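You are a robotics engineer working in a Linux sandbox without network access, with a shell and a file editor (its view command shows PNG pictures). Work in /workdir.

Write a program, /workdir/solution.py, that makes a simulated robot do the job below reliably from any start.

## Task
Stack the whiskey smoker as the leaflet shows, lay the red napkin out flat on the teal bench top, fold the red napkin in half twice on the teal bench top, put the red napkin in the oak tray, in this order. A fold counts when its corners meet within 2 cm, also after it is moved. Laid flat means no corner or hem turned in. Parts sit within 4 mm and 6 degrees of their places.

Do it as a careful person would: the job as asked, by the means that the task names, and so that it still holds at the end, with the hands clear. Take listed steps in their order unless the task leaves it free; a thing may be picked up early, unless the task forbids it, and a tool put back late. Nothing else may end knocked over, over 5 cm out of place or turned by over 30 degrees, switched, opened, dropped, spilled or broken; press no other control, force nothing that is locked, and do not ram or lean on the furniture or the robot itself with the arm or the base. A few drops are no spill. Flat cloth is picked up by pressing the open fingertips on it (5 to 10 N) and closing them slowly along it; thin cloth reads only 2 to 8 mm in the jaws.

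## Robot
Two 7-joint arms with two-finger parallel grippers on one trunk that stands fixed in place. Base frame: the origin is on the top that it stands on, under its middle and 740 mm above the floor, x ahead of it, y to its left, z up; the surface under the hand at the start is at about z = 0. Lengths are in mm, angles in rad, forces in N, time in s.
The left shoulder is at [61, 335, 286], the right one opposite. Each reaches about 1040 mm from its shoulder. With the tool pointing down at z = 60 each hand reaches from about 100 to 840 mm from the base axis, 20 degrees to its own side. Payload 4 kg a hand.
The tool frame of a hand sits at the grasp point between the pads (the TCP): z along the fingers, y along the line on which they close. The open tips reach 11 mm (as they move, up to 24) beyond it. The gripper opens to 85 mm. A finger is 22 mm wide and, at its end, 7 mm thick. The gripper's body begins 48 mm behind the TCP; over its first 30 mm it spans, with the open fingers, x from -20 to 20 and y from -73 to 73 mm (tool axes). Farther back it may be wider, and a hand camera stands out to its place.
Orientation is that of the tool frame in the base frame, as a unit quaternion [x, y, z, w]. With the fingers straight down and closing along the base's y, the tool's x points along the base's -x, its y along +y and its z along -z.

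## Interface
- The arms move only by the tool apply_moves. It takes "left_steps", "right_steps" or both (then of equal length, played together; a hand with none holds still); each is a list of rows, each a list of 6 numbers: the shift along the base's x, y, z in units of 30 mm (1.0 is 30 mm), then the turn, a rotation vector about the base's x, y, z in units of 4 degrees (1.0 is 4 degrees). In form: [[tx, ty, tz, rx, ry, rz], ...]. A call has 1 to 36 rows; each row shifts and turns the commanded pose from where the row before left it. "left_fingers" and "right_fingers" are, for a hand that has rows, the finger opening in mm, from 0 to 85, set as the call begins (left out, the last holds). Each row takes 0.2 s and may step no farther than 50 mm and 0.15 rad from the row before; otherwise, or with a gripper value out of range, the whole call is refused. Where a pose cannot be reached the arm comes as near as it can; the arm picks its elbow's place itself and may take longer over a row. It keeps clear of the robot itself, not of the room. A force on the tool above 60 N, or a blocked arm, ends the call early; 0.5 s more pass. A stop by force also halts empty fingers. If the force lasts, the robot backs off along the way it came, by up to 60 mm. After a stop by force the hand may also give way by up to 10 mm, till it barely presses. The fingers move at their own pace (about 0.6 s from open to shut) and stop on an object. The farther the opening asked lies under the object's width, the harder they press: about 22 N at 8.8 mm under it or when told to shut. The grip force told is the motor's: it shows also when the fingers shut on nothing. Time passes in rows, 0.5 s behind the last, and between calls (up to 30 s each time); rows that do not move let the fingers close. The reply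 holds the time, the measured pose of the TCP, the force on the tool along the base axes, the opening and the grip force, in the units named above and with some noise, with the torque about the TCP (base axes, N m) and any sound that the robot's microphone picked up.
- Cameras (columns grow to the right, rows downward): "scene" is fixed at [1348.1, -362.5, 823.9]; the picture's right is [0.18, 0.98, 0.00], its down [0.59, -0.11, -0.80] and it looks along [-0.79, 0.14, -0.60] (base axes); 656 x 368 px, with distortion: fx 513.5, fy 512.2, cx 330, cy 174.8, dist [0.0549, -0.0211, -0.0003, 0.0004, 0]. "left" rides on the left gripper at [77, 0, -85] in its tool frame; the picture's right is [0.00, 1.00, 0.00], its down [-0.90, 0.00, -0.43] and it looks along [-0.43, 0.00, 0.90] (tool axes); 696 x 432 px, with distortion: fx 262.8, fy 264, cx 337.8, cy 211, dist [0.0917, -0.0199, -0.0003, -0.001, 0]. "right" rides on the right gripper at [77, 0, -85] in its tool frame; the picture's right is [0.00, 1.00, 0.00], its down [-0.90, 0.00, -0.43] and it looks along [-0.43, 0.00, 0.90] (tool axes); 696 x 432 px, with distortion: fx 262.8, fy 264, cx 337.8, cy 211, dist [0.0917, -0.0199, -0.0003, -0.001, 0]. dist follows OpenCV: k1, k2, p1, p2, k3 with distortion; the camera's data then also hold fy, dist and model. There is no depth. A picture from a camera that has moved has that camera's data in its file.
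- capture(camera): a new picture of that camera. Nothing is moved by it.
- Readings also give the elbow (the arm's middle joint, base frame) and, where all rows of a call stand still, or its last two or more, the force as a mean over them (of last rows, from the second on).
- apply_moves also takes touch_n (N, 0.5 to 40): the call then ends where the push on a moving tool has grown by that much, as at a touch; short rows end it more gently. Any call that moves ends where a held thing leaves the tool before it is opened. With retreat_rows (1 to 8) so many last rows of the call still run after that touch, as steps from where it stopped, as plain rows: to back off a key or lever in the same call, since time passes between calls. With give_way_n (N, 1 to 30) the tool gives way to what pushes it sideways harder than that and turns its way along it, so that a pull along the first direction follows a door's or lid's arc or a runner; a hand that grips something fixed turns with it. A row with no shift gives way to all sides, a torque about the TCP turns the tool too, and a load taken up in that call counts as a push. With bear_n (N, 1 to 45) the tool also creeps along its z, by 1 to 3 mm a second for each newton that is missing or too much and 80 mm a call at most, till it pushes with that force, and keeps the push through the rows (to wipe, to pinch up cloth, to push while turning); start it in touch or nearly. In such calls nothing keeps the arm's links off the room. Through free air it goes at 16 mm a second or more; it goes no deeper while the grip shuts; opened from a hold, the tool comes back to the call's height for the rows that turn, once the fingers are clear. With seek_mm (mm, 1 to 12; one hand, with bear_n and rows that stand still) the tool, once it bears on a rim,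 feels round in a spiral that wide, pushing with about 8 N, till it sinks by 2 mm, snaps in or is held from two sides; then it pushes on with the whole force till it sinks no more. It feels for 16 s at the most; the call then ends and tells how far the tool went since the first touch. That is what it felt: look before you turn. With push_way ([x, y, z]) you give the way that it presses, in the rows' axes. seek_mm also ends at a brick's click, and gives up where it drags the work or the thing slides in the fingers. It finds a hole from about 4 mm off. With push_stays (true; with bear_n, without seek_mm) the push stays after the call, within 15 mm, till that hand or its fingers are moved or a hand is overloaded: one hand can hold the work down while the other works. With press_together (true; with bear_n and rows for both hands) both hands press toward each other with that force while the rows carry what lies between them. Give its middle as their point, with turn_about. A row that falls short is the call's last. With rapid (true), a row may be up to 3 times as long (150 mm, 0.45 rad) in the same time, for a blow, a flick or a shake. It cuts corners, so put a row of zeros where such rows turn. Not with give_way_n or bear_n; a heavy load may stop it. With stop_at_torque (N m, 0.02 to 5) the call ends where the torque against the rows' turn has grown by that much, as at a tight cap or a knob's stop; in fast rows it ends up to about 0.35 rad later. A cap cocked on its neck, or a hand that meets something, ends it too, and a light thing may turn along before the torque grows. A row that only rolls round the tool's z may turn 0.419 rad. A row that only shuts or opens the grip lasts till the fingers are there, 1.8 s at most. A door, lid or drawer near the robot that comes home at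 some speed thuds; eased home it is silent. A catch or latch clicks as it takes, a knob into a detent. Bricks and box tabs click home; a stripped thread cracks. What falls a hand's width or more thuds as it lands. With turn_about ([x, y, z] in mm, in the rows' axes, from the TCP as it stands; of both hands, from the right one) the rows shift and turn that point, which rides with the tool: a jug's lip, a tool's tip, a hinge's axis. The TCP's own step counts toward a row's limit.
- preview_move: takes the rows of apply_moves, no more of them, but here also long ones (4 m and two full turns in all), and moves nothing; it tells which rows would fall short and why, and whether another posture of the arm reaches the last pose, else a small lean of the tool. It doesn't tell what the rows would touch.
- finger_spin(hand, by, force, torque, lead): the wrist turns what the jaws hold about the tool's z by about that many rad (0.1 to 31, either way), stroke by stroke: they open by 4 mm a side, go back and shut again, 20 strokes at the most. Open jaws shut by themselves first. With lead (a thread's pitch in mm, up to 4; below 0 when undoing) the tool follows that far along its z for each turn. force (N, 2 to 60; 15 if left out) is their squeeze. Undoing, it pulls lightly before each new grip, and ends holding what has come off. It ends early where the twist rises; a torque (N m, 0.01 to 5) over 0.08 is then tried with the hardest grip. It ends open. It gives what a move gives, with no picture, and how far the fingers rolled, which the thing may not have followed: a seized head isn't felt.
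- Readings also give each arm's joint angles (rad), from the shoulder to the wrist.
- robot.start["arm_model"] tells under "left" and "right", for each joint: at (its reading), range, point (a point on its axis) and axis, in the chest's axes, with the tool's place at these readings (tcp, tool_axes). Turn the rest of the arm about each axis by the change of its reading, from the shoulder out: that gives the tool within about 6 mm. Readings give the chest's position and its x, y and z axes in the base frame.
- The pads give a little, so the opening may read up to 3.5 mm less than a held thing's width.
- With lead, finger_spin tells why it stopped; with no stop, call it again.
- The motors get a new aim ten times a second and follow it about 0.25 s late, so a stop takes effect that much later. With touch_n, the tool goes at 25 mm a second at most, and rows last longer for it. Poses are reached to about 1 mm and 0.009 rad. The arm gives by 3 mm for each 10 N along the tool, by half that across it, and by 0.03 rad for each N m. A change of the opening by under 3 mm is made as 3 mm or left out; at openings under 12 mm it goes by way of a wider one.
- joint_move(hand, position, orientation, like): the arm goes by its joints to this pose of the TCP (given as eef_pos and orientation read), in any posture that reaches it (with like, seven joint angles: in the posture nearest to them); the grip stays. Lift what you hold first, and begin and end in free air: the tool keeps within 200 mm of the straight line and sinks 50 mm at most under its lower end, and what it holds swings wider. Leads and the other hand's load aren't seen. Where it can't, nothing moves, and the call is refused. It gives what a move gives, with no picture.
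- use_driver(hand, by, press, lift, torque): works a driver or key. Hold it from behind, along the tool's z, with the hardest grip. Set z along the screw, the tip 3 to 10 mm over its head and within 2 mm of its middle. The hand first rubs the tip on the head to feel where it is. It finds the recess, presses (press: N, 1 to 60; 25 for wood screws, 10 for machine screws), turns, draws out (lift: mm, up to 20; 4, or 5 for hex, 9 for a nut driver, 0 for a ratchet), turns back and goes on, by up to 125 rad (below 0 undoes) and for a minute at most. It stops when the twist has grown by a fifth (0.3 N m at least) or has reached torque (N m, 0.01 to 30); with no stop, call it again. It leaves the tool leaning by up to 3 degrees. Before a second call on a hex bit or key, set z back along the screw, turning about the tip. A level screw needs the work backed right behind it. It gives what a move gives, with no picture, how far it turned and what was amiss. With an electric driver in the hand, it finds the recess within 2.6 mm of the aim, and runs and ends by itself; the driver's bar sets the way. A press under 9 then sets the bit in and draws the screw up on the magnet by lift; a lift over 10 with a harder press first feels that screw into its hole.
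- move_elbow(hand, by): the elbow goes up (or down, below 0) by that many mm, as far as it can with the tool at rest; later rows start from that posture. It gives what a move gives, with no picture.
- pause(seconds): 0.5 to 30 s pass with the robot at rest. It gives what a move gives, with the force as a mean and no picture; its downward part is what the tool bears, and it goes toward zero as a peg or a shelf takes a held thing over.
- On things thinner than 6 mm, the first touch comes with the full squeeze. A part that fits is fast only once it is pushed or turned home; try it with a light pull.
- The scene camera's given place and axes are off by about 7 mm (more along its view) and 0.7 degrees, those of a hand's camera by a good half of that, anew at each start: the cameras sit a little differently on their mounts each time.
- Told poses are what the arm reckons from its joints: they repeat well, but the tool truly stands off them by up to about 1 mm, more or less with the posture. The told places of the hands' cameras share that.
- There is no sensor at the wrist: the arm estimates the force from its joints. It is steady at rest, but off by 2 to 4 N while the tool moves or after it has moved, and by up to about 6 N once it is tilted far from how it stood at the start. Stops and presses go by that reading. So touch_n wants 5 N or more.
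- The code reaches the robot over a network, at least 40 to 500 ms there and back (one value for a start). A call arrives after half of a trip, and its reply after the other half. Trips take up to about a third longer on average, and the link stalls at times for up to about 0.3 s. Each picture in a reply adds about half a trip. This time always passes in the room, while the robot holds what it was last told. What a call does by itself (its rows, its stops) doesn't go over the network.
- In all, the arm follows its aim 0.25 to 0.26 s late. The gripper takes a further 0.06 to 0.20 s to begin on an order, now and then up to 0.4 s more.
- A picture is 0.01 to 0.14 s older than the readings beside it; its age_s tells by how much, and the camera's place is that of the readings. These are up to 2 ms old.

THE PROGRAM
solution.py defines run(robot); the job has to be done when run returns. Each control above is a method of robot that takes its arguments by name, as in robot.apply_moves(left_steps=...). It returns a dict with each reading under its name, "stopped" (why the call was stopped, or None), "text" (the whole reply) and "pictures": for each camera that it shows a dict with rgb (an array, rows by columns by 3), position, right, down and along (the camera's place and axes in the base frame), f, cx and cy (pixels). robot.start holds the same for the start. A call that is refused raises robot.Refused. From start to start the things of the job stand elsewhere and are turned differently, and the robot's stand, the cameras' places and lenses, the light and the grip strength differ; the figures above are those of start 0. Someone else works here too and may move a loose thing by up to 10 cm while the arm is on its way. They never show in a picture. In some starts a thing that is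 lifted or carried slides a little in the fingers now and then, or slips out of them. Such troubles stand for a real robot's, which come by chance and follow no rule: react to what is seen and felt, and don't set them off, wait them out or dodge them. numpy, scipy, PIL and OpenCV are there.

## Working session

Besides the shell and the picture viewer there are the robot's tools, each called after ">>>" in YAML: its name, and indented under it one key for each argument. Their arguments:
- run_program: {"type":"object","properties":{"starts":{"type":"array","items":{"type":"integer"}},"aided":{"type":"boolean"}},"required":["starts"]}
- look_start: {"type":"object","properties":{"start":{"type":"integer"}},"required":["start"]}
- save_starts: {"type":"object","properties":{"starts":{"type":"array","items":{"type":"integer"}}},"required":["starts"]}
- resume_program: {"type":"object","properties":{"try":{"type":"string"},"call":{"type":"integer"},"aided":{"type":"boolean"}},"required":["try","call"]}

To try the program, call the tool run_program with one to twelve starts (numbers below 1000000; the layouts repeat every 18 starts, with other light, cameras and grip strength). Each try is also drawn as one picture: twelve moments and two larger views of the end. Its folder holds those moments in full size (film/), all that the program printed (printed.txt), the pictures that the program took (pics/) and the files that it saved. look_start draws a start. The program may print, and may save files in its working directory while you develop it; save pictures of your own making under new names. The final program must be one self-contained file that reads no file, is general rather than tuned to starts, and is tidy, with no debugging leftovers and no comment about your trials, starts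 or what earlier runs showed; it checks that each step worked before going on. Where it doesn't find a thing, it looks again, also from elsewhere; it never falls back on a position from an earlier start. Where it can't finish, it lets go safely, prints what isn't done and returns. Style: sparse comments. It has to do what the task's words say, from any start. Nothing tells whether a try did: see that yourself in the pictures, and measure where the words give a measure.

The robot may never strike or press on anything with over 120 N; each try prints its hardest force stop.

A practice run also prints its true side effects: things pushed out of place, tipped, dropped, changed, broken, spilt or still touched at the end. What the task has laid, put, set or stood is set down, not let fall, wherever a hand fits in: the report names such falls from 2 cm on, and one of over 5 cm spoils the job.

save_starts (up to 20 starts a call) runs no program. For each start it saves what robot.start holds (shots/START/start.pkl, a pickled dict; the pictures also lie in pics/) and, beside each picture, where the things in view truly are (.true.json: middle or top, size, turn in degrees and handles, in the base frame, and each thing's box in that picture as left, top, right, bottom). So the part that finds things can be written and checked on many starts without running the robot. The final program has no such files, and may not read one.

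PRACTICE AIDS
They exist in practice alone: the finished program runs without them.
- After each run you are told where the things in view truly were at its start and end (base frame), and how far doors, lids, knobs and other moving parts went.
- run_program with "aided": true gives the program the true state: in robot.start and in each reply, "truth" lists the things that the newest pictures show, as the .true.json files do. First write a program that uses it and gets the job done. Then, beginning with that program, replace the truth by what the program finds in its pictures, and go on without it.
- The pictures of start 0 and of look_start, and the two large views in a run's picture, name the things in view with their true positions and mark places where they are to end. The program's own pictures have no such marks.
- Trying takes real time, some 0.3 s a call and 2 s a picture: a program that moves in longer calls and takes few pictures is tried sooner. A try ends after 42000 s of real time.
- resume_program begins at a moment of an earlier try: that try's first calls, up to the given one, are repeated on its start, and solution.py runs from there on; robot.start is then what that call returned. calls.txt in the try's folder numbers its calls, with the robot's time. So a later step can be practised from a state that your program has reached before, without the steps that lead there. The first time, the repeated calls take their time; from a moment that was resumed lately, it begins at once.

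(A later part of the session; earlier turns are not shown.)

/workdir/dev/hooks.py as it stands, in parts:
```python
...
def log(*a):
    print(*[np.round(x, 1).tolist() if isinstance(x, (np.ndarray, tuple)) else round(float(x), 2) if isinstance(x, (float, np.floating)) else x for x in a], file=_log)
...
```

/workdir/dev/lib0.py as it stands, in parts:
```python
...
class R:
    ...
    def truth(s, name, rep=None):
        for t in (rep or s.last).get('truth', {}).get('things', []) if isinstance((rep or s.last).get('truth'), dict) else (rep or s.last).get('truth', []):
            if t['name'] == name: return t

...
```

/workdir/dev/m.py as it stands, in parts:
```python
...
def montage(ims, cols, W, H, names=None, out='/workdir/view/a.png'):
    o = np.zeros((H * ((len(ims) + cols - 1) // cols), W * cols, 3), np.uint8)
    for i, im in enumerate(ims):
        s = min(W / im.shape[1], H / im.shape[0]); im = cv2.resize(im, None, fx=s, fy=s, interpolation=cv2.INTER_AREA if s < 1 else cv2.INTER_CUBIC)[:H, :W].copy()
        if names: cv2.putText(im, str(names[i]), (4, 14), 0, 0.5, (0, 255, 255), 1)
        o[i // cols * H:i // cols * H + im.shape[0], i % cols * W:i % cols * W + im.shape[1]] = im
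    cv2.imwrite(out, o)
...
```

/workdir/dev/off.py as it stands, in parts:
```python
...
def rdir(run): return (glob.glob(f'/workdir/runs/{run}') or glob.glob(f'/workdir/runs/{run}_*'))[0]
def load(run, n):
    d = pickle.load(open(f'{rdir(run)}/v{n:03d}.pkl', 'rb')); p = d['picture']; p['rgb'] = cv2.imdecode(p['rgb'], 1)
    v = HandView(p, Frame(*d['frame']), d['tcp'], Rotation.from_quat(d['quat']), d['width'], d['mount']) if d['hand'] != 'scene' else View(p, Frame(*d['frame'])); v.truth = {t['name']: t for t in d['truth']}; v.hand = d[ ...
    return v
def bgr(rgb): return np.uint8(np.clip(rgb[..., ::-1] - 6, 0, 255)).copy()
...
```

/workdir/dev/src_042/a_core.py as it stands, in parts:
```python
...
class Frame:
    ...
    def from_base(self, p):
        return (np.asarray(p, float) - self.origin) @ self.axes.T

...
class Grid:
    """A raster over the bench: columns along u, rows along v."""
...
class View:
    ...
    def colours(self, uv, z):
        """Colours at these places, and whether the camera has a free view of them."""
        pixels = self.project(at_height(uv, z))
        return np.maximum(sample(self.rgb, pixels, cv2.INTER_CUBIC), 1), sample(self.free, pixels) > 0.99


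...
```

>>> run_program:
  starts: [24,25,26,27,28,29,30,31,32,33,34,35]
  aided: true

```text
start 24: the program ran to its end; ended at 559 s after 303 calls; force stops 0; side effects: none; picture: runs/043_start24/film.png
truly, at the start (base frame, mm): slate coaster middle [628.0, -165.0, 9.0], turned 156.0 degrees; tasting glass middle [683.0, -300.0, 33.0], turned 114.0 degrees; smoker chimney middle [544.0, -460.0, 18.0], turned 120.0 degrees; chip basket middle [558.0, -264.0, 12.0], turned 144.0 degrees; smoker lid middle [464.0, -252.0, 16.0], turned 141.0 degrees; red napkin middle [398.0, -69.0, 21.0], its own corners [[453.0, -134.0, 1.0], [340.0, -124.0, 1.0], [337.0, 47.0, 1.0], [497.0, -27.0, 1.0]], 31% lying open; teal bench top top [318.0, -177.0, 0.0], turned 135.0 degrees; leaflet middle [375.0, -519.0, 133.0], turned 133.0 degrees
truly, at the end (base frame, mm): slate coaster middle [700.0, -236.0, 9.0], turned 157.0 degrees; tasting glass middle [700.0, -236.0, 44.0], turned 129.0 degrees; smoker chimney middle [701.0, -236.0, 87.0], turned 144.0 degrees; smoker lid middle [700.0, -236.0, 121.0], turned 139.0 degrees; red napkin middle [509.0, 10.0, 4.0], its own corners [[459.0, 113.0, 1.0], [531.0, 117.0, -1.0], [525.0, 123.0, 4.0], [493.0, 108.0, 4.0]], 29% lying open; teal bench top top [318.0, -177.0, 0.0], turned 135.0 degrees; tray top [173.0, 152.0, 6.0], turned 135.0 degrees; leaflet middle [375.0, -519.0, 133.0], turned 133.0 degrees; oak tray middle [173.0, 152.0, 13.0], turned 135.0 degrees
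0 0 dev time limit

start 25: the program ran to its end; ended at 551 s after 333 calls; force stops 0; side effects: none; picture: runs/043_start25/film.png
truly, at the start (base frame, mm): slate coaster middle [639.0, -242.0, 9.0], turned 113.0 degrees; tasting glass middle [731.0, -381.0, 33.0], turned 100.0 degrees; smoker chimney middle [627.0, -449.0, 18.0], turned 112.0 degrees; chip basket middle [468.0, -405.0, 12.0], turned 164.0 degrees; smoker lid middle [520.0, -307.0, 16.0], turned 143.0 degrees; red napkin middle [398.0, -69.0, 21.0], its own corners [[453.0, -134.0, 1.0], [340.0, -124.0, 1.0], [337.0, 47.0, 1.0], [497.0, -27.0, 1.0]], 31% lying open; teal bench top top [318.0, -177.0, 0.0], turned 135.0 degrees; tray top [173.0, 152.0, 6.0], turned 135.0 degrees; leaflet middle [423.0, -569.0, 133.0], turned 132.0 degrees
truly, at the end (base frame, mm): slate coaster middle [670.0, -269.0, 9.0], turned 115.0 degrees; tasting glass middle [670.0, -270.0, 44.0], turned 117.0 degrees; smoker chimney middle [671.0, -270.0, 87.0], turned 131.0 degrees; smoker lid middle [671.0, -271.0, 121.0], turned 161.0 degrees; red napkin middle [376.0, -57.0, 12.0], its own corners [[341.0, -29.0, 11.0], [327.0, -44.0, 1.0], [449.0, -36.0, 1.0], [497.0, -95.0, 1.0]], 31% lying open; teal bench top top [318.0, -177.0, 0.0], turned 135.0 degrees; tray top [173.0, 152.0, 6.0], turned 135.0 degrees; oak tray middle [173.0, 152.0, 13.0], turned 135.0 degrees; leaflet middle [423.0, -569.0, 133.0], turned 132.0 degrees
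0 0 dev time limit

start 26: the program ran to its end; ended at 555 s after 345 calls; force stops 0; side effects: none; picture: runs/043_start26/film.png
truly, at the start (base frame, mm): slate coaster middle [615.0, -169.0, 9.0], turned 105.0 degrees; tasting glass middle [660.0, -326.0, 33.0], turned 145.0 degrees; smoker chimney middle [619.0, -434.0, 18.0], turned 102.0 degrees; chip basket middle [572.0, -353.0, 12.0], turned 145.0 degrees; smoker lid middle [507.0, -329.0, 16.0], turned 115.0 degrees; red napkin middle [398.0, -69.0, 21.0], its own corners [[453.0, -134.0, 1.0], [340.0, -124.0, 1.0], [337.0, 47.0, 1.0], [497.0, -27.0, 1.0]], 31% lying open; teal bench top top [318.0, -177.0, 0.0], turned 135.0 degrees; tray top [173.0, 152.0, 6.0], turned 135.0 degrees; leaflet middle [452.0, -515.0, 133.0], turned 131.0 degrees
truly, at the end (base frame, mm): slate coaster middle [692.0, -250.0, 9.0], turned 103.0 degrees; tasting glass middle [692.0, -251.0, 44.0], turned 161.0 degrees; smoker chimney middle [693.0, -251.0, 87.0], turned 113.0 degrees; smoker lid middle [692.0, -251.0, 121.0], turned 122.0 degrees; red napkin middle [408.0, -78.0, 1.0], its own corners [[396.0, -303.0, 24.0], [637.0, -91.0, 1.0], [423.0, 154.0, 8.0], [229.0, -76.0, 1.0]], 98% lying open; teal bench top top [318.0, -177.0, 0.0], turned 135.0 degrees; tray top [173.0, 152.0, 6.0], turned 135.0 degrees; leaflet middle [452.0, -515.0, 133.0], turned 131.0 degrees; oak tray middle [173.0, 152.0, 13.0], turned 135.0 degrees
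0 dev time limit

start 27: the program ran to its end; ended at 583 s after 352 calls; force stops 0; side effects: none; picture: runs/043_start27/film.png
truly, at the start (base frame, mm): slate coaster middle [608.0, -182.0, 9.0], turned 149.0 degrees; tasting glass middle [710.0, -270.0, 33.0], turned 125.0 degrees; smoker chimney middle [676.0, -435.0, 18.0], turned 150.0 degrees; chip basket middle [588.0, -384.0, 12.0], turned 102.0 degrees; smoker lid middle [518.0, -325.0, 16.0], turned 137.0 degrees; red napkin middle [398.0, -69.0, 21.0], its own corners [[453.0, -134.0, 1.0], [340.0, -124.0, 1.0], [337.0, 47.0, 1.0], [497.0, -27.0, 1.0]], 31% lying open; teal bench top top [318.0, -177.0, 0.0], turned 135.0 degrees; tray top [173.0, 152.0, 6.0], turned 135.0 degrees; leaflet middle [444.0, -537.0, 133.0], turned 119.0 degrees
truly, at the end (base frame, mm): slate coaster middle [681.0, -257.0, 9.0], turned 149.0 degrees; tasting glass middle [680.0, -257.0, 44.0], turned 133.0 degrees; smoker chimney middle [680.0, -257.0, 87.0], turned 167.0 degrees; smoker lid middle [680.0, -257.0, 121.0], turned 142.0 degrees; red napkin middle [498.0, 48.0, 3.0], its own corners [[492.0, 162.0, 1.0], [476.0, 154.0, 1.0], [489.0, 150.0, 1.0], [507.0, 146.0, 23.0]], 26% lying open; teal bench top top [318.0, -177.0, 0.0], turned 135.0 degrees; tray top [173.0, 152.0, 6.0], turned 135.0 degrees; oak tray middle [173.0, 152.0, 13.0], turned 135.0 degrees; leaflet middle [444.0, -537.0, 133.0], turned 119.0 degrees
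0 0 dev time limit

start 28: the program ran to its end; ended at 587 s after 342 calls; force stops 0; side effects: none; picture: runs/043_start28/film.png
truly, at the start (base frame, mm): slate coaster middle [613.0, -176.0, 9.0], turned 108.0 degrees; tasting glass middle [786.0, -241.0, 33.0], turned 147.0 degrees; smoker chimney middle [659.0, -411.0, 18.0], turned 167.0 degrees; chip basket middle [532.0, -369.0, 12.0], turned 110.0 degrees; smoker lid middle [495.0, -277.0, 16.0], turned 148.0 degrees; red napkin middle [398.0, -69.0, 21.0], its own corners [[453.0, -134.0, 1.0], [340.0, -124.0, 1.0], [337.0, 47.0, 1.0], [497.0, -27.0, 1.0]], 31% lying open; teal bench top top [318.0, -177.0, 0.0], turned 135.0 degrees; tray top [173.0, 152.0, 6.0], turned 135.0 degrees; leaflet middle [440.0, -507.0, 133.0], turned 127.0 degrees; oak tray middle [173.0, 152.0, 13.0], turned 135.0 degrees
truly, at the end (base frame, mm): slate coaster middle [690.0, -251.0, 9.0], turned 107.0 degrees; tasting glass middle [690.0, -251.0, 44.0], turned 157.0 degrees; smoker chimney middle [689.0, -251.0, 87.0], turned -174.0 degrees; smoker lid middle [688.0, -249.0, 121.0], turned 146.0 degrees; red napkin middle [422.0, -80.0, 1.0], its own corners [[659.0, -88.0, 1.0], [420.0, -279.0, 9.0], [192.0, -80.0, 4.0], [421.0, 146.0, 1.0]], 97% lying open; teal bench top top [318.0, -177.0, 0.0], turned 135.0 degrees; tray top [173.0, 152.0, 6.0], turned 135.0 degrees; leaflet middle [440.0, -507.0, 133.0], turned 127.0 degrees; oak tray middle [173.0, 152.0, 13.0], turned 135.0 degrees
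0 dev time limit

start 29: the program ran to its end; ended at 580 s after 351 calls; force stops 0; side effects: none; picture: runs/043_start29/film.png
truly, at the start (base frame, mm): slate coaster middle [629.0, -223.0, 9.0], turned 116.0 degrees; tasting glass middle [745.0, -310.0, 33.0], turned 147.0 degrees; smoker chimney middle [664.0, -400.0, 18.0], turned 123.0 degrees; chip basket middle [547.0, -320.0, 12.0], turned 129.0 degrees; smoker lid middle [460.0, -311.0, 16.0], turned 138.0 degrees; red napkin middle [398.0, -69.0, 21.0], its own corners [[453.0, -134.0, 1.0], [340.0, -124.0, 1.0], [337.0, 47.0, 1.0], [497.0, -27.0, 1.0]], 31% lying open; teal bench top top [318.0, -177.0, 0.0], turned 135.0 degrees; leaflet middle [439.0, -551.0, 133.0], turned 140.0 degrees
truly, at the end (base frame, mm): slate coaster middle [677.0, -264.0, 9.0], turned 113.0 degrees; tasting glass middle [677.0, -263.0, 44.0], turned 154.0 degrees; smoker chimney middle [677.0, -263.0, 87.0], turned 137.0 degrees; smoker lid middle [677.0, -263.0, 121.0], turned 141.0 degrees; red napkin middle [380.0, -72.0, 1.0], its own corners [[612.0, -36.0, 10.0], [347.0, 152.0, 1.0], [179.0, -121.0, 18.0], [408.0, -283.0, 11.0]], 97% lying open; teal bench top top [318.0, -177.0, 0.0], turned 135.0 degrees; tray top [173.0, 152.0, 6.0], turned 135.0 degrees; oak tray middle [173.0, 152.0, 13.0], turned 135.0 degrees; leaflet middle [439.0, -551.0, 133.0], turned 140.0 degrees
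0 0 dev time limit

start 30: the program ran to its end; ended at 569 s after 307 calls; force stops 0; side effects: none; picture: runs/043_start30/film.png
truly, at the start (base frame, mm): slate coaster middle [605.0, -236.0, 9.0], turned 110.0 degrees; tasting glass middle [753.0, -362.0, 33.0], turned 113.0 degrees; smoker chimney middle [635.0, -419.0, 18.0], turned 140.0 degrees; chip basket middle [549.0, -339.0, 12.0], turned 147.0 degrees; smoker lid middle [468.0, -308.0, 16.0], turned 145.0 degrees; red napkin middle [398.0, -69.0, 21.0], its own corners [[453.0, -134.0, 1.0], [340.0, -124.0, 1.0], [337.0, 47.0, 1.0], [497.0, -27.0, 1.0]], 31% lying open; teal bench top top [318.0, -177.0, 0.0], turned 135.0 degrees; tray top [173.0, 152.0, 6.0], turned 135.0 degrees; leaflet middle [406.0, -470.0, 133.0], turned 140.0 degrees
truly, at the end (base frame, mm): slate coaster middle [658.0, -280.0, 9.0], turned 109.0 degrees; tasting glass middle [659.0, -280.0, 44.0], turned 125.0 degrees; smoker chimney middle [660.0, -280.0, 87.0], turned 153.0 degrees; smoker lid middle [660.0, -280.0, 121.0], turned 145.0 degrees; red napkin middle [339.0, -104.0, 8.0], its own corners [[387.0, -8.0, 4.0], [193.0, -42.0, 1.0], [450.0, 19.0, 1.0], [405.0, -289.0, 9.0]], 48% lying open; teal bench top top [318.0, -177.0, 0.0], turned 135.0 degrees; tray top [173.0, 152.0, 6.0], turned 135.0 degrees; leaflet middle [406.0, -470.0, 133.0], turned 140.0 degrees; oak tray middle [173.0, 152.0, 13.0], turned 135.0 degrees
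0 0 dev time limit

start 31: the program ran to its end; ended at 579 s after 309 calls; force stops 0; side effects: none; picture: runs/043_start31/film.png
truly, at the start (base frame, mm): slate coaster middle [654.0, -209.0, 9.0], turned 117.0 degrees; tasting glass middle [738.0, -324.0, 33.0], turned 132.0 degrees; smoker chimney middle [623.0, -433.0, 18.0], turned 155.0 degrees; chip basket middle [585.0, -316.0, 12.0], turned 120.0 degrees; smoker lid middle [493.0, -397.0, 16.0], turned 163.0 degrees; red napkin middle [398.0, -69.0, 21.0], its own corners [[453.0, -134.0, 1.0], [340.0, -124.0, 1.0], [337.0, 47.0, 1.0], [497.0, -27.0, 1.0]], 31% lying open; teal bench top top [318.0, -177.0, 0.0], turned 135.0 degrees; tray top [173.0, 152.0, 6.0], turned 135.0 degrees; leaflet middle [433.0, -565.0, 133.0], turned 130.0 degrees; oak tray middle [173.0, 152.0, 13.0], turned 135.0 degrees
truly, at the end (base frame, mm): slate coaster middle [694.0, -245.0, 9.0], turned 117.0 degrees; tasting glass middle [693.0, -244.0, 44.0], turned 142.0 degrees; smoker chimney middle [693.0, -244.0, 87.0], turned 173.0 degrees; smoker lid middle [693.0, -244.0, 121.0], turned 178.0 degrees; red napkin middle [343.0, -131.0, 6.0], its own corners [[531.0, -38.0, 6.0], [315.0, -119.0, 27.0], [247.0, -217.0, 11.0], [431.0, -272.0, 2.0]], 58% lying open; teal bench top top [318.0, -177.0, 0.0], turned 135.0 degrees; tray top [173.0, 152.0, 6.0], turned 135.0 degrees; oak tray middle [173.0, 152.0, 13.0], turned 135.0 degrees; leaflet middle [433.0, -565.0, 133.0], turned 130.0 degrees
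0 dev time limit

start 32: the program ran to its end; ended at 571 s after 353 calls; force stops 0; side effects: none; picture: runs/043_start32/film.png
truly, at the start (base frame, mm): slate coaster middle [576.0, -206.0, 9.0], turned 142.0 degrees; tasting glass middle [658.0, -335.0, 33.0], turned 131.0 degrees; smoker chimney middle [486.0, -413.0, 18.0], turned 116.0 degrees; chip basket middle [397.0, -351.0, 12.0], turned 155.0 degrees; smoker lid middle [453.0, -259.0, 16.0], turned 112.0 degrees; red napkin middle [398.0, -69.0, 21.0], its own corners [[453.0, -134.0, 1.0], [340.0, -124.0, 1.0], [337.0, 47.0, 1.0], [497.0, -27.0, 1.0]], 31% lying open; teal bench top top [318.0, -177.0, 0.0], turned 135.0 degrees; tray top [173.0, 152.0, 6.0], turned 135.0 degrees; leaflet middle [396.0, -550.0, 133.0], turned 135.0 degrees
truly, at the end (base frame, mm): slate coaster middle [653.0, -284.0, 9.0], turned 140.0 degrees; tasting glass middle [652.0, -284.0, 44.0], turned 143.0 degrees; smoker chimney middle [652.0, -284.0, 87.0], turned 133.0 degrees; smoker lid middle [652.0, -284.0, 121.0], turned 106.0 degrees; red napkin middle [393.0, -140.0, 5.0], its own corners [[429.0, -146.0, 1.0], [493.0, -163.0, 5.0], [465.0, 46.0, 11.0], [194.0, -92.0, 12.0]], 62% lying open; teal bench top top [318.0, -177.0, 0.0], turned 135.0 degrees; tray top [173.0, 152.0, 6.0], turned 135.0 degrees; oak tray middle [173.0, 152.0, 13.0], turned 135.0 degrees; leaflet middle [396.0, -550.0, 133.0], turned 135.0 degrees
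0 0 dev time limit

start 33: the program ran to its end; ended at 557 s after 305 calls; force stops 0; side effects: none; picture: runs/043_start33/film.png
truly, at the start (base frame, mm): slate coaster middle [668.0, -196.0, 9.0], turned 152.0 degrees; tasting glass middle [774.0, -303.0, 33.0], turned 160.0 degrees; smoker chimney middle [633.0, -416.0, 18.0], turned 112.0 degrees; chip basket middle [593.0, -317.0, 12.0], turned 100.0 degrees; smoker lid middle [483.0, -258.0, 16.0], turned 136.0 degrees; red napkin middle [398.0, -69.0, 21.0], its own corners [[453.0, -134.0, 1.0], [340.0, -124.0, 1.0], [337.0, 47.0, 1.0], [497.0, -27.0, 1.0]], 31% lying open; teal bench top top [318.0, -177.0, 0.0], turned 135.0 degrees; leaflet middle [425.0, -526.0, 133.0], turned 154.0 degrees; oak tray middle [173.0, 152.0, 13.0], turned 135.0 degrees
truly, at the end (base frame, mm): slate coaster middle [705.0, -231.0, 9.0], turned 150.0 degrees; tasting glass middle [704.0, -231.0, 44.0], turned 170.0 degrees; smoker chimney middle [705.0, -231.0, 87.0], turned 130.0 degrees; smoker lid middle [705.0, -230.0, 121.0], turned 140.0 degrees; red napkin middle [472.0, 34.0, 4.0], its own corners [[431.0, 139.0, 9.0], [446.0, 138.0, 4.0], [491.0, 145.0, 13.0], [497.0, 139.0, 1.0]], 29% lying open; teal bench top top [318.0, -177.0, 0.0], turned 135.0 degrees; tray top [173.0, 152.0, 6.0], turned 135.0 degrees; leaflet middle [425.0, -526.0, 133.0], turned 154.0 degrees; oak tray middle [173.0, 152.0, 13.0], turned 135.0 degrees
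0 0 dev time limit

start 34: the program ran to its end; ended at 578 s after 350 calls; force stops 0; side effects: none; picture: runs/043_start34/film.png
truly, at the start (base frame, mm): slate coaster middle [662.0, -182.0, 9.0], turned 110.0 degrees; tasting glass middle [762.0, -348.0, 33.0], turned 119.0 degrees; smoker chimney middle [638.0, -471.0, 18.0], turned 158.0 degrees; chip basket middle [429.0, -332.0, 12.0], turned 121.0 degrees; smoker lid middle [466.0, -236.0, 16.0], turned 144.0 degrees; red napkin middle [398.0, -69.0, 21.0], its own corners [[453.0, -134.0, 1.0], [340.0, -124.0, 1.0], [337.0, 47.0, 1.0], [497.0, -27.0, 1.0]], 31% lying open; teal bench top top [318.0, -177.0, 0.0], turned 135.0 degrees; tray top [173.0, 152.0, 6.0], turned 135.0 degrees; leaflet middle [401.0, -543.0, 133.0], turned 144.0 degrees; oak tray middle [173.0, 152.0, 13.0], turned 135.0 degrees
truly, at the end (base frame, mm): slate coaster middle [711.0, -227.0, 9.0], turned 109.0 degrees; tasting glass middle [710.0, -227.0, 44.0], turned 131.0 degrees; smoker chimney middle [711.0, -226.0, 87.0], turned 180.0 degrees; smoker lid middle [710.0, -226.0, 121.0], turned 147.0 degrees; red napkin middle [356.0, -143.0, 3.0], its own corners [[542.0, -254.0, 1.0], [386.0, 31.0, 1.0], [207.0, -1.0, 1.0], [475.0, -148.0, 2.0]], 60% lying open; teal bench top top [318.0, -177.0, 0.0], turned 135.0 degrees; tray top [173.0, 152.0, 6.0], turned 135.0 degrees; oak tray middle [173.0, 152.0, 13.0], turned 135.0 degrees; leaflet middle [401.0, -543.0, 133.0], turned 144.0 degrees
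0 0 dev time limit

start 35: the program ran to its end; ended at 586 s after 326 calls; force stops 0; side effects: none; picture: runs/043_start35/film.png
truly, at the start (base frame, mm): slate coaster middle [623.0, -128.0, 9.0], turned 158.0 degrees; tasting glass middle [736.0, -229.0, 33.0], turned 124.0 degrees; smoker chimney middle [683.0, -404.0, 18.0], turned 156.0 degrees; chip basket middle [641.0, -323.0, 12.0], turned 97.0 degrees; smoker lid middle [551.0, -269.0, 16.0], turned 104.0 degrees; red napkin middle [398.0, -69.0, 21.0], its own corners [[453.0, -134.0, 1.0], [340.0, -124.0, 1.0], [337.0, 47.0, 1.0], [497.0, -27.0, 1.0]], 31% lying open; teal bench top top [318.0, -177.0, 0.0], turned 135.0 degrees; tray top [173.0, 152.0, 6.0], turned 135.0 degrees; leaflet middle [413.0, -463.0, 133.0], turned 128.0 degrees; oak tray middle [173.0, 152.0, 13.0], turned 135.0 degrees
truly, at the end (base frame, mm): slate coaster middle [714.0, -221.0, 9.0], turned 157.0 degrees; tasting glass middle [714.0, -220.0, 44.0], turned 134.0 degrees; smoker chimney middle [713.0, -220.0, 87.0], turned 173.0 degrees; smoker lid middle [713.0, -219.0, 121.0], turned 107.0 degrees; red napkin middle [424.0, -52.0, 2.0], its own corners [[655.0, -48.0, 5.0], [408.0, 171.0, 1.0], [207.0, -66.0, 19.0], [421.0, -276.0, 9.0]], 96% lying open; teal bench top top [318.0, -177.0, 0.0], turned 135.0 degrees; tray top [173.0, 152.0, 6.0], turned 135.0 degrees; leaflet middle [413.0, -463.0, 133.0], turned 128.0 degrees; oak tray middle [173.0, 152.0, 13.0], turned 135.0 degrees
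0 dev time limit
```

```bash
cd /workdir; python3 dev/S.py 043; for s in 24 25 26 27 28 29 30 31 32 33 34 35; do echo == $s; grep "RES\|VARIANT" runs/043_start$s/log.txt | sed 's/, / /g' | cut -c1-120; done
```

```text
043s24 S166 | v25:31 v28:95 v31:97 [20 70 220 0] F1 v32:50(6,18) F2 v39:27(29) =False@336 | v40:27 trail v42:32 v46:74 v49:97 smooth v50:97 [27 55 220 0] F1 v51:49(13,15) F2 v58:28(71)x =False@558 | FAILED dev time limit@558 end 558
043s25 S128 | v25:31 v28:97 smooth v29:97 [20 70 220 0] F1 v30:51(8,12) F2 v37:26(42) stow v43:34(308)x =False@286 | v44:34 v45:34 trail v47:25 v50:63 v51:63 v54:99 [27 55 220 0] F1 v55:51(7,15) F2 v62:26(29) stow v68:43(301)x =False@509 | v69:43 v70:43 trail FAILED dev time limit@551 end 551
043s26 S238 | v36:31 v39:97 v43:97 smooth v44:97 [14 70 220 1] F1 v45:49(7,10) F2 v52:26(44) =False@411 | v53:26 trail v55:31 v58:52 !slip#306 v62:90 FAILED dev time limit@555 end 555
043s27 S127 | v25:31 v28:98 smooth v29:98 v32:99 smooth v33:99 [14 70 220 1] F1 v34:50(5,16) F2 v41:26(86) v42:26(86) v43:26(86) v44:26(86) =False@331 | v45:26 trail v47:34 v50:73 v53:98 v56:97 [20 70 180 1] F1 v57:50(9,27) F2 v64:27(37) v65:26(37) v66:26(38) v67:26(38) =False@583 | FAILED dev time limit@583 end 583
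043s28 S175 | v29:31 v32:97 smooth v33:97 v38:97 smooth v39:97 [20 70 180 1] F1 v40:50(13,14) F2 v47:25(52)x =False@367 | v48:25 trail v50:25 !slip#248 v53:20 v56:23 v59:42 v62:46 xtake v64:46 FAILED dev time limit@587 end 587
043s29 S145 | v25:31 v28:96 smooth v29:96 [27 70 220 1] F1 v30:50(5,13) F2 v37:28(34) v38:27(35) v39:27(35) v40:27(35) =False@303 | v41:27 v42:27 trail v44:33 v47:51 v50:99 [14 70 220 1] F1 v51:49(4,11) F2 v58:27(32) =False@480 | v59:27 trail v61:30 v64:52 FAILED dev time limit@580 end 580
043s30 S146 | v25:31 v28:96 v31:98 smooth v32:98 [14 70 220 1] F1 v33:49(3,7) F2 v40:26(36) =False@336 | v41:26 trail v43:31 v46:99 [20 70 180 1] F1 v47:51(1,11) F2 v54:27(28) =False@497 | v55:27 trail v57:38 FAILED dev time limit@569 end 569
043s31 S154 | v25:31 v28:97 smooth v29:97 v32:98 smooth v33:98 [20 70 180 1] F1 v34:50(8,15) F2 v41:26(57) =False@361 | v42:26 trail xtake v44:26 trail v46:28 v49:47 v50:47 v53:45 v54:45 v57:54 FAILED dev time limit@579 end 579
043s32 S126 | v25:31 v28:97 v31:99 smooth v32:99 [27 70 220 1] F1 v33:49(5,8)x =False@242 | v34:49 trail xtake v36:49 v37:49 trail v39:36 v42:38 v45:64 v48:97 smooth v49:97 [14 70 220 1] F1 v50:48(17,35)x =False@436 | v51:48 v52:48 trail v54:31 v57:38 !slip#327 v60:28 FAILED dev time limit@571 end 571
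043s33 S146 | v25:31 v28:97 smooth v29:97 [20 70 220 0] F1 v30:49(8,18) F2 v37:27(44)x =False@289 | v38:27 trail xtake v40:27 trail xtake v42:27 trail xtake v44:27 trail xtake v46:27 trail v48:30 v52:92 v55:98 [27 70 180 0] F1 v56:49(4,10) F2 v63:28(66)x =False@556 | FAILED dev time limit@556 end 556
043s34 S141 | v28:31 v31:97 smooth v32:97 v35:99 smooth v36:99 [14 70 220 1] F1 v37:49(3,7) F2 v44:26(36) =False@318 | v45:26 trail xtake v47:26 trail v49:28 v52:38 v53:38 v56:72 v59:98 smooth v60:98 [20 55 220 1] F1 v61:50(5,6)x =False@515 | v62:50 v63:50 trail v65:34 FAILED dev time limit@578 end 578
043s35 S150 | v25:31 v28:97 smooth v29:97 !slip#126 !slip#140 v33:76 v36:97 [14 70 220 1] F1 v37:49(4,11) F2 v44:27(31) =False@379 | v45:27 trail xtake v49:26 trail v51:25 v55:44 v58:56 FAILED dev time limit@586 end 586
== 24
VARIANT 7 20 70 220 0
RES grip_hems [[-169 200 -7] [153 198 -11] [162 203 1] [-162 203 -8]] top 11.0 max 332 s 33
RES second_fold [[107 184 33] [161 208 92] [171 212 93] [109 188 52]] top 200.0 max 92 s 34
RES second_fold [[59 170 1] [37 193 0] [41 190 2] [39 183 1]] top 32.0 max 31 s 35
RES drop_hems [[59 170 1] [38 192 0] [42 190 3] [39 183 2]] top 25.0 max 30 s 36
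RES second_fold [[59 171 1] [38 192 0] [43 190 3] [38 183 2]] top 19.0 max 30 s 37
VARIANT 11 27 55 220 0
RES grip_hems [[-164 205 -21] [133 196 -26] [149 215 -22] [-146 207 -19]] top 17.0 max 313 s 52
RES second_fold [[154 176 12] [180 212 119] [194 224 114] [146 179 41]] top 204.0 max 119 s 53
RES second_fold [[90 145 1] [40 198 -2] [50 200 6] [62 165 4]] top 30.0 max 73 s 54
RES drop_hems [[90 145 1] [40 198 -1] [50 200 5] [62 165 4]] top 33.0 max 73 s 55
RES second_fold [[89 146 1] [41 199 -1] [49 199 4] [61 166 4]] top 26.0 max 72 s 56
== 25
VARIANT 7 20 70 220 0
RES grip_hems [[-173 208 -1] [157 207 -1] [160 198 -2] [-160 202 -7]] top 10.0 max 333 s 31
RES second_fold [[99 189 34] [173 212 90] [144 203 79] [136 171 36]] top 201.0 max 96 s 32
RES second_fold [[63 176 1] [67 173 12] [61 169 2] [39 142 7]] top 26.0 max 41 s 33
RES drop_hems [[63 176 1] [67 173 12] [60 168 2] [39 142 7]] top 24.0 max 41 s 34
RES second_fold [[63 176 1] [66 172 12] [60 168 2] [39 142 7]] top 20.0 max 41 s 35
RES stow_pinched [[208 120 26] [390 -104 21] [389 -105 14] [218 95 9]] top 41.0 max 289 s 39
RES stow_pinched [[208 120 25] [405 -117 19] [398 -119 18] [218 95 10]] top 41.0 max 308 s 40
VARIANT 11 27 55 220 0
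RES grip_hems [[-170 205 7] [154 207 -6] [157 202 -4] [-166 200 -9]] top 15.0 max 328 s 56
RES second_fold [[122 185 37] [187 208 106] [174 210 100] [145 181 35]] top 206.0 max 97 s 57
RES second_fold [[65 164 1] [63 174 1] [65 171 1] [54 146 3]] top 29.0 max 29 s 58
RES drop_hems [[65 164 1] [64 174 1] [65 171 1] [54 146 3]] top 26.0 max 30 s 59
RES second_fold [[65 164 1] [64 174 1] [65 171 1] [54 146 3]] top 14.0 max 30 s 60
RES stow_pinched [[241 139 1] [393 -100 21] [391 -101 14] [246 103 6]] top 41.0 max 283 s 64
RES stow_pinched [[241 137 1] [429 -97 27] [419 -97 30] [246 103 6]] top 41.0 max 302 s 65
== 26
VARIANT 12 14 70 220 1
RES grip_hems [[-171 197 -12] [155 196 -13] [158 203 -10] [-165 202 -8]] top 12.0 max 330 s 46
RES second_fold [[149 183 38] [148 203 70] [153 206 78] [129 188 52]] top 201.0 max 46 s 47
RES second_fold [[63 170 9] [40 190 0] [45 190 0] [20 175 2]] top 26.0 max 44 s 48
RES drop_hems [[63 170 9] [40 190 0] [45 190 0] [20 175 2]] top 27.0 max 44 s 49
RES second_fold [[63 170 9] [40 190 0] [44 189 0] [19 174 2]] top 28.0 max 45 s 50
== 27
VARIANT 0 14 70 220 1
RES grip_hems [[-169 203 -5] [155 201 -11] [164 196 2] [-162 205 -7]] top 12.0 max 333 s 35
RES second_fold [[143 198 33] [148 214 74] [159 208 74] [140 194 53]] top 198.0 max 45 s 36
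RES second_fold [[65 170 1] [48 190 1] [59 177 1] [-21 169 1]] top 33.0 max 86 s 37
RES drop_hems [[64 169 1] [48 190 1] [60 176 1] [-22 169 1]] top 32.0 max 86 s 38
RES second_fold [[60 170 1] [46 189 1] [56 176 1] [-26 168 1]] top 28.0 max 87 s 39
VARIANT 4 20 70 180 1
RES grip_hems [[155 203 -5] [-170 207 0] [-179 207 2] [142 203 20]] top 20.0 max 335 s 58
RES second_fold [[157 210 71] [119 183 32] [92 186 39] [186 205 93]] top 201.0 max 110 s 59
RES second_fold [[106 178 3] [113 162 1] [101 166 1] [85 176 23]] top 27.0 max 38 s 60
RES drop_hems [[106 178 3] [112 161 1] [99 166 1] [85 177 23]] top 26.0 max 39 s 61
RES second_fold [[106 176 3] [111 159 1] [99 165 1] [85 174 23]] top 23.0 max 38 s 62
== 28
VARIANT 16 20 70 180 1
RES grip_hems [[-170 202 0] [162 186 1] [166 199 -2] [-156 204 -1]] top 13.0 max 336 s 41
RES second_fold [[123 190 27] [167 205 88] [169 209 92] [122 185 48]] top 197.0 max 82 s 42
RES second_fold [[107 163 10] [84 185 1] [80 186 5] [55 173 3]] top 39.0 max 54 s 43
RES drop_hems [[107 163 10] [85 185 1] [82 186 3] [56 173 3]] top 39.0 max 52 s 44
RES second_fold [[106 165 10] [83 183 1] [78 185 4] [54 172 3]] top 31.0 max 53 s 45
== 29
VARIANT 8 27 70 220 1
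RES grip_hems [[-172 207 -1] [158 208 -8] [163 203 -10] [-164 199 -9]] top 12.0 max 335 s 31
RES second_fold [[106 189 32] [189 217 107] [164 211 96] [138 174 32]] top 200.0 max 115 s 32
RES second_fold [[41 170 1] [60 185 6] [65 182 1] [73 158 6]] top 27.0 max 34 s 33
RES drop_hems [[41 170 1] [61 185 6] [65 183 1] [73 158 6]] top 24.0 max 34 s 34
RES second_fold [[41 171 1] [61 185 5] [66 182 1] [73 158 5]] top 17.0 max 35 s 35
VARIANT 12 14 70 220 1
RES grip_hems [[-170 209 2] [159 203 -8] [160 200 -5] [-165 202 -5]] top 10.0 max 330 s 52
RES second_fold [[131 190 36] [174 202 91] [157 200 74] [158 176 34]] top 201.0 max 71 s 53
RES second_fold [[57 176 1] [41 190 1] [42 189 1] [64 165 5]] top 39.0 max 34 s 54
RES drop_hems [[57 176 1] [42 191 1] [43 189 1] [64 165 4]] top 28.0 max 34 s 55
RES second_fold [[57 177 1] [43 190 1] [44 189 1] [64 166 4]] top 21.0 max 32 s 56
== 30
VARIANT 0 14 70 220 1
RES grip_hems [[-169 203 -6] [159 201 -6] [156 204 -6] [-161 206 -7]] top 12.0 max 328 s 34
RES second_fold [[119 186 33] [137 199 73] [146 204 83] [121 186 52]] top 201.0 max 60 s 35
RES second_fold [[64 173 1] [44 190 1] [30 187 3] [41 181 1]] top 26.0 max 37 s 36
RES drop_hems [[64 173 1] [44 190 1] [30 187 3] [41 181 1]] top 29.0 max 37 s 37
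RES second_fold [[64 172 1] [45 189 1] [30 186 2] [40 182 1]] top 27.0 max 36 s 38
VARIANT 4 20 70 180 1
RES grip_hems [[-168 204 1] [158 203 -4] [161 201 -4] [-162 201 -8]] top 12.0 max 330 s 48
RES second_fold [[103 184 37] [154 199 93] [140 201 77] [116 175 34]] top 200.0 max 77 s 49
RES second_fold [[100 165 1] [92 179 1] [90 182 1] [105 159 11]] top 34.0 max 29 s 50
RES drop_hems [[100 165 1] [92 179 1] [90 182 1] [105 159 11]] top 29.0 max 29 s 51
RES second_fold [[99 167 1] [91 180 1] [89 182 1] [105 161 11]] top 25.0 max 28 s 52
== 31
VARIANT 16 20 70 180 1
RES grip_hems [[-173 199 1] [153 196 -13] [160 201 -4] [-165 204 -3]] top 11.0 max 333 s 35
RES second_fold [[115 181 29] [161 201 88] [170 206 95] [117 180 49]] top 199.0 max 89 s 36
RES second_fold [[108 167 1] [58 196 -4] [85 185 14] [73 184 2]] top 27.0 max 58 s 37
RES drop_hems [[108 167 1] [59 196 -4] [81 186 16] [73 184 2]] top 27.0 max 57 s 38
RES second_fold [[108 166 1] [60 197 -3] [66 188 14] [74 183 2]] top 25.0 max 57 s 39
== 32
VARIANT 8 27 70 220 1
VARIANT 12 14 70 220 1
== 33
VARIANT 1 20 70 220 0
RES grip_hems [[-176 207 -4] [155 208 -10] [161 200 -12] [-166 195 -16]] top 12.0 max 337 s 31
RES second_fold [[97 192 36] [172 215 91] [138 203 80] [133 178 32]] top 201.0 max 95 s 32
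RES second_fold [[58 180 1] [45 193 3] [40 194 -1] [69 163 15]] top 27.0 max 45 s 33
RES drop_hems [[58 180 1] [46 194 3] [40 194 -1] [69 163 15]] top 30.0 max 45 s 34
RES second_fold [[58 182 1] [46 194 2] [41 194 -1] [69 163 15]] top 28.0 max 45 s 35
VARIANT 5 27 70 180 0
RES grip_hems [[-172 200 -12] [-173 202 -12] [159 208 5] [155 199 0]] top 15.0 max 332 s 57
RES second_fold [[144 169 16] [133 166 16] [201 212 102] [171 207 93]] top 201.0 max 119 s 58
RES second_fold [[127 141 9] [116 151 4] [88 189 13] [79 189 1]] top 31.0 max 68 s 59
RES drop_hems [[127 141 9] [116 151 4] [88 188 12] [81 189 1]] top 27.0 max 67 s 60
RES second_fold [[127 142 9] [116 152 4] [89 189 13] [81 189 1]] top 25.0 max 66 s 61
== 34
VARIANT 6 14 70 220 1
RES grip_hems [[-170 198 -12] [158 202 -5] [159 205 -2] [-163 203 -10]] top 11.0 max 329 s 38
RES second_fold [[155 182 36] [148 200 70] [159 208 77] [137 184 52]] top 201.0 max 48 s 39
RES second_fold [[66 170 7] [38 191 1] [42 190 1] [35 188 1]] top 25.0 max 36 s 40
RES drop_hems [[65 170 7] [38 191 1] [42 190 1] [35 188 1]] top 28.0 max 35 s 41
RES second_fold [[66 172 8] [39 191 0] [42 191 1] [35 189 1]] top 28.0 max 36 s 42
VARIANT 10 20 55 220 1
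== 35
VARIANT 6 14 70 220 1
RES grip_hems [[-171 200 -7] [155 194 -15] [158 203 -9] [-168 203 -9]] top 10.0 max 329 s 38
RES second_fold [[114 186 33] [134 200 75] [149 209 75] [112 185 52]] top 200.0 max 59 s 39
RES second_fold [[64 174 1] [39 196 0] [41 196 1] [38 191 0]] top 30.0 max 32 s 40
RES drop_hems [[64 174 1] [42 195 0] [43 195 1] [38 191 0]] top 24.0 max 32 s 41
RES second_fold [[64 174 1] [42 195 0] [42 194 1] [38 191 0]] top 24.0 max 32 s 42
```

```bash
cd /workdir/dev; cat > sc.py <<'E'
"""sc.py cols size x0 y0 x1 y1 run:n,n ... : crops of the scene snapshots"""
from off import *
cols,size=int(sys.argv[1]),int(sys.argv[2]); x0,y0,x1,y1=map(int,sys.argv[3:7]); ims=[];names=[]
for spec in sys.argv[7:]:
    run,ns=spec.split(':')
    for n in ns.split(','):
        ims.append(cv2.imread(rdir(run)+'/scene%03d.png'%int(n))[y0:y1,x0:x1]); names.append(run[-2:]+' '+n)
montage(ims,cols,size,size*(y1-y0)//(x1-x0),names)
E
python3 sc.py 4 420 330 90 570 330 043_start24:33,34,35,37 043_start25:56,57,58,60 043_start30:48,49,50,52
```

```text
(no output)
```

View /workdir/view/a.png

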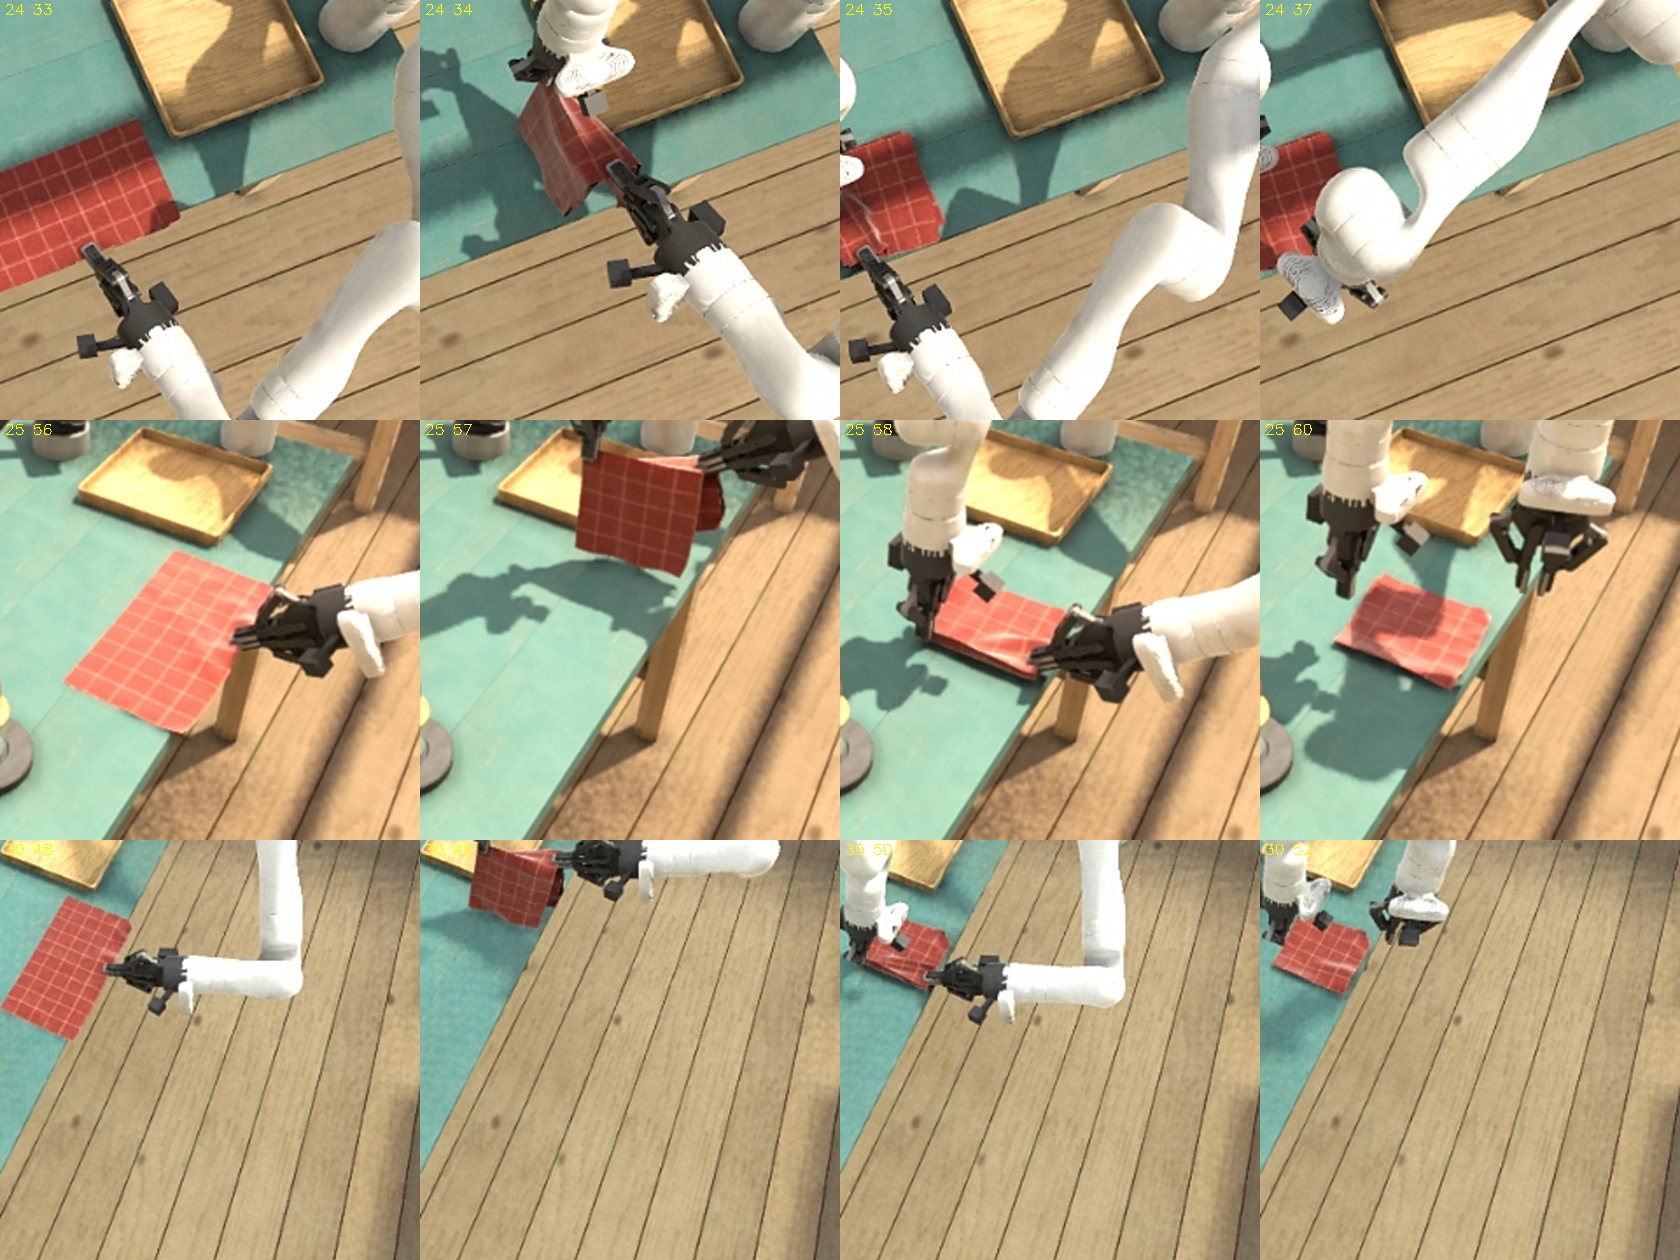

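```bash
cd /workdir/dev; cat > sq.py <<'E'
"""sq.py run which(1|2) : first inspect view after each fold, ortho with true corners"""
from off import *
import re
ims=[];names=[]; which=int(sys.argv[2]); cols=int(sys.argv[3]) if len(sys.argv)>3 else 5
for d in sorted(glob.glob('/workdir/runs/%s*'%sys.argv[1])):
    run=d.split('/')[-1]; mode=0; var=''
    for line in open(d+'/log.txt'):
        if line.startswith('VARIANT'): var=' '.join(line.split()[2:])
        if line.startswith('< first_fold'): mode=1
        if line.startswith('< second_fold'): mode=2
        m=re.match(r'\s*look (\w+) v(\d+) inspect',line)
        if m and mode==which:
            mode=0; v=load(run,int(m[2])); k=v.frame.from_base(v.truth['red napkin']['own_corners']); c=v.frame.from_base(v.truth['red napkin']['centre'])[:2]
            g=Grid(c-110,c+110,0.55) if which==2 else Grid(c-(190,100),c+(190,110),0.7)
            im=bgr(v.colours(g.uv,4)[0])
            for i,p in enumerate(k): cv2.circle(im,tuple(np.int32((p[:2]-g.low)/g.step).tolist()),4,[(255,0,0),(0,255,0),(0,255,255),(255,255,255)][i],2)
            ims.append(im); names.append('%s %s %s'%(run[-2:],m[2].lstrip('0'),var))
montage(ims,cols,ims[0].shape[1],ims[0].shape[0],names); print(len(ims))
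E
python3 sq.py 043 2
```

```text
17
```

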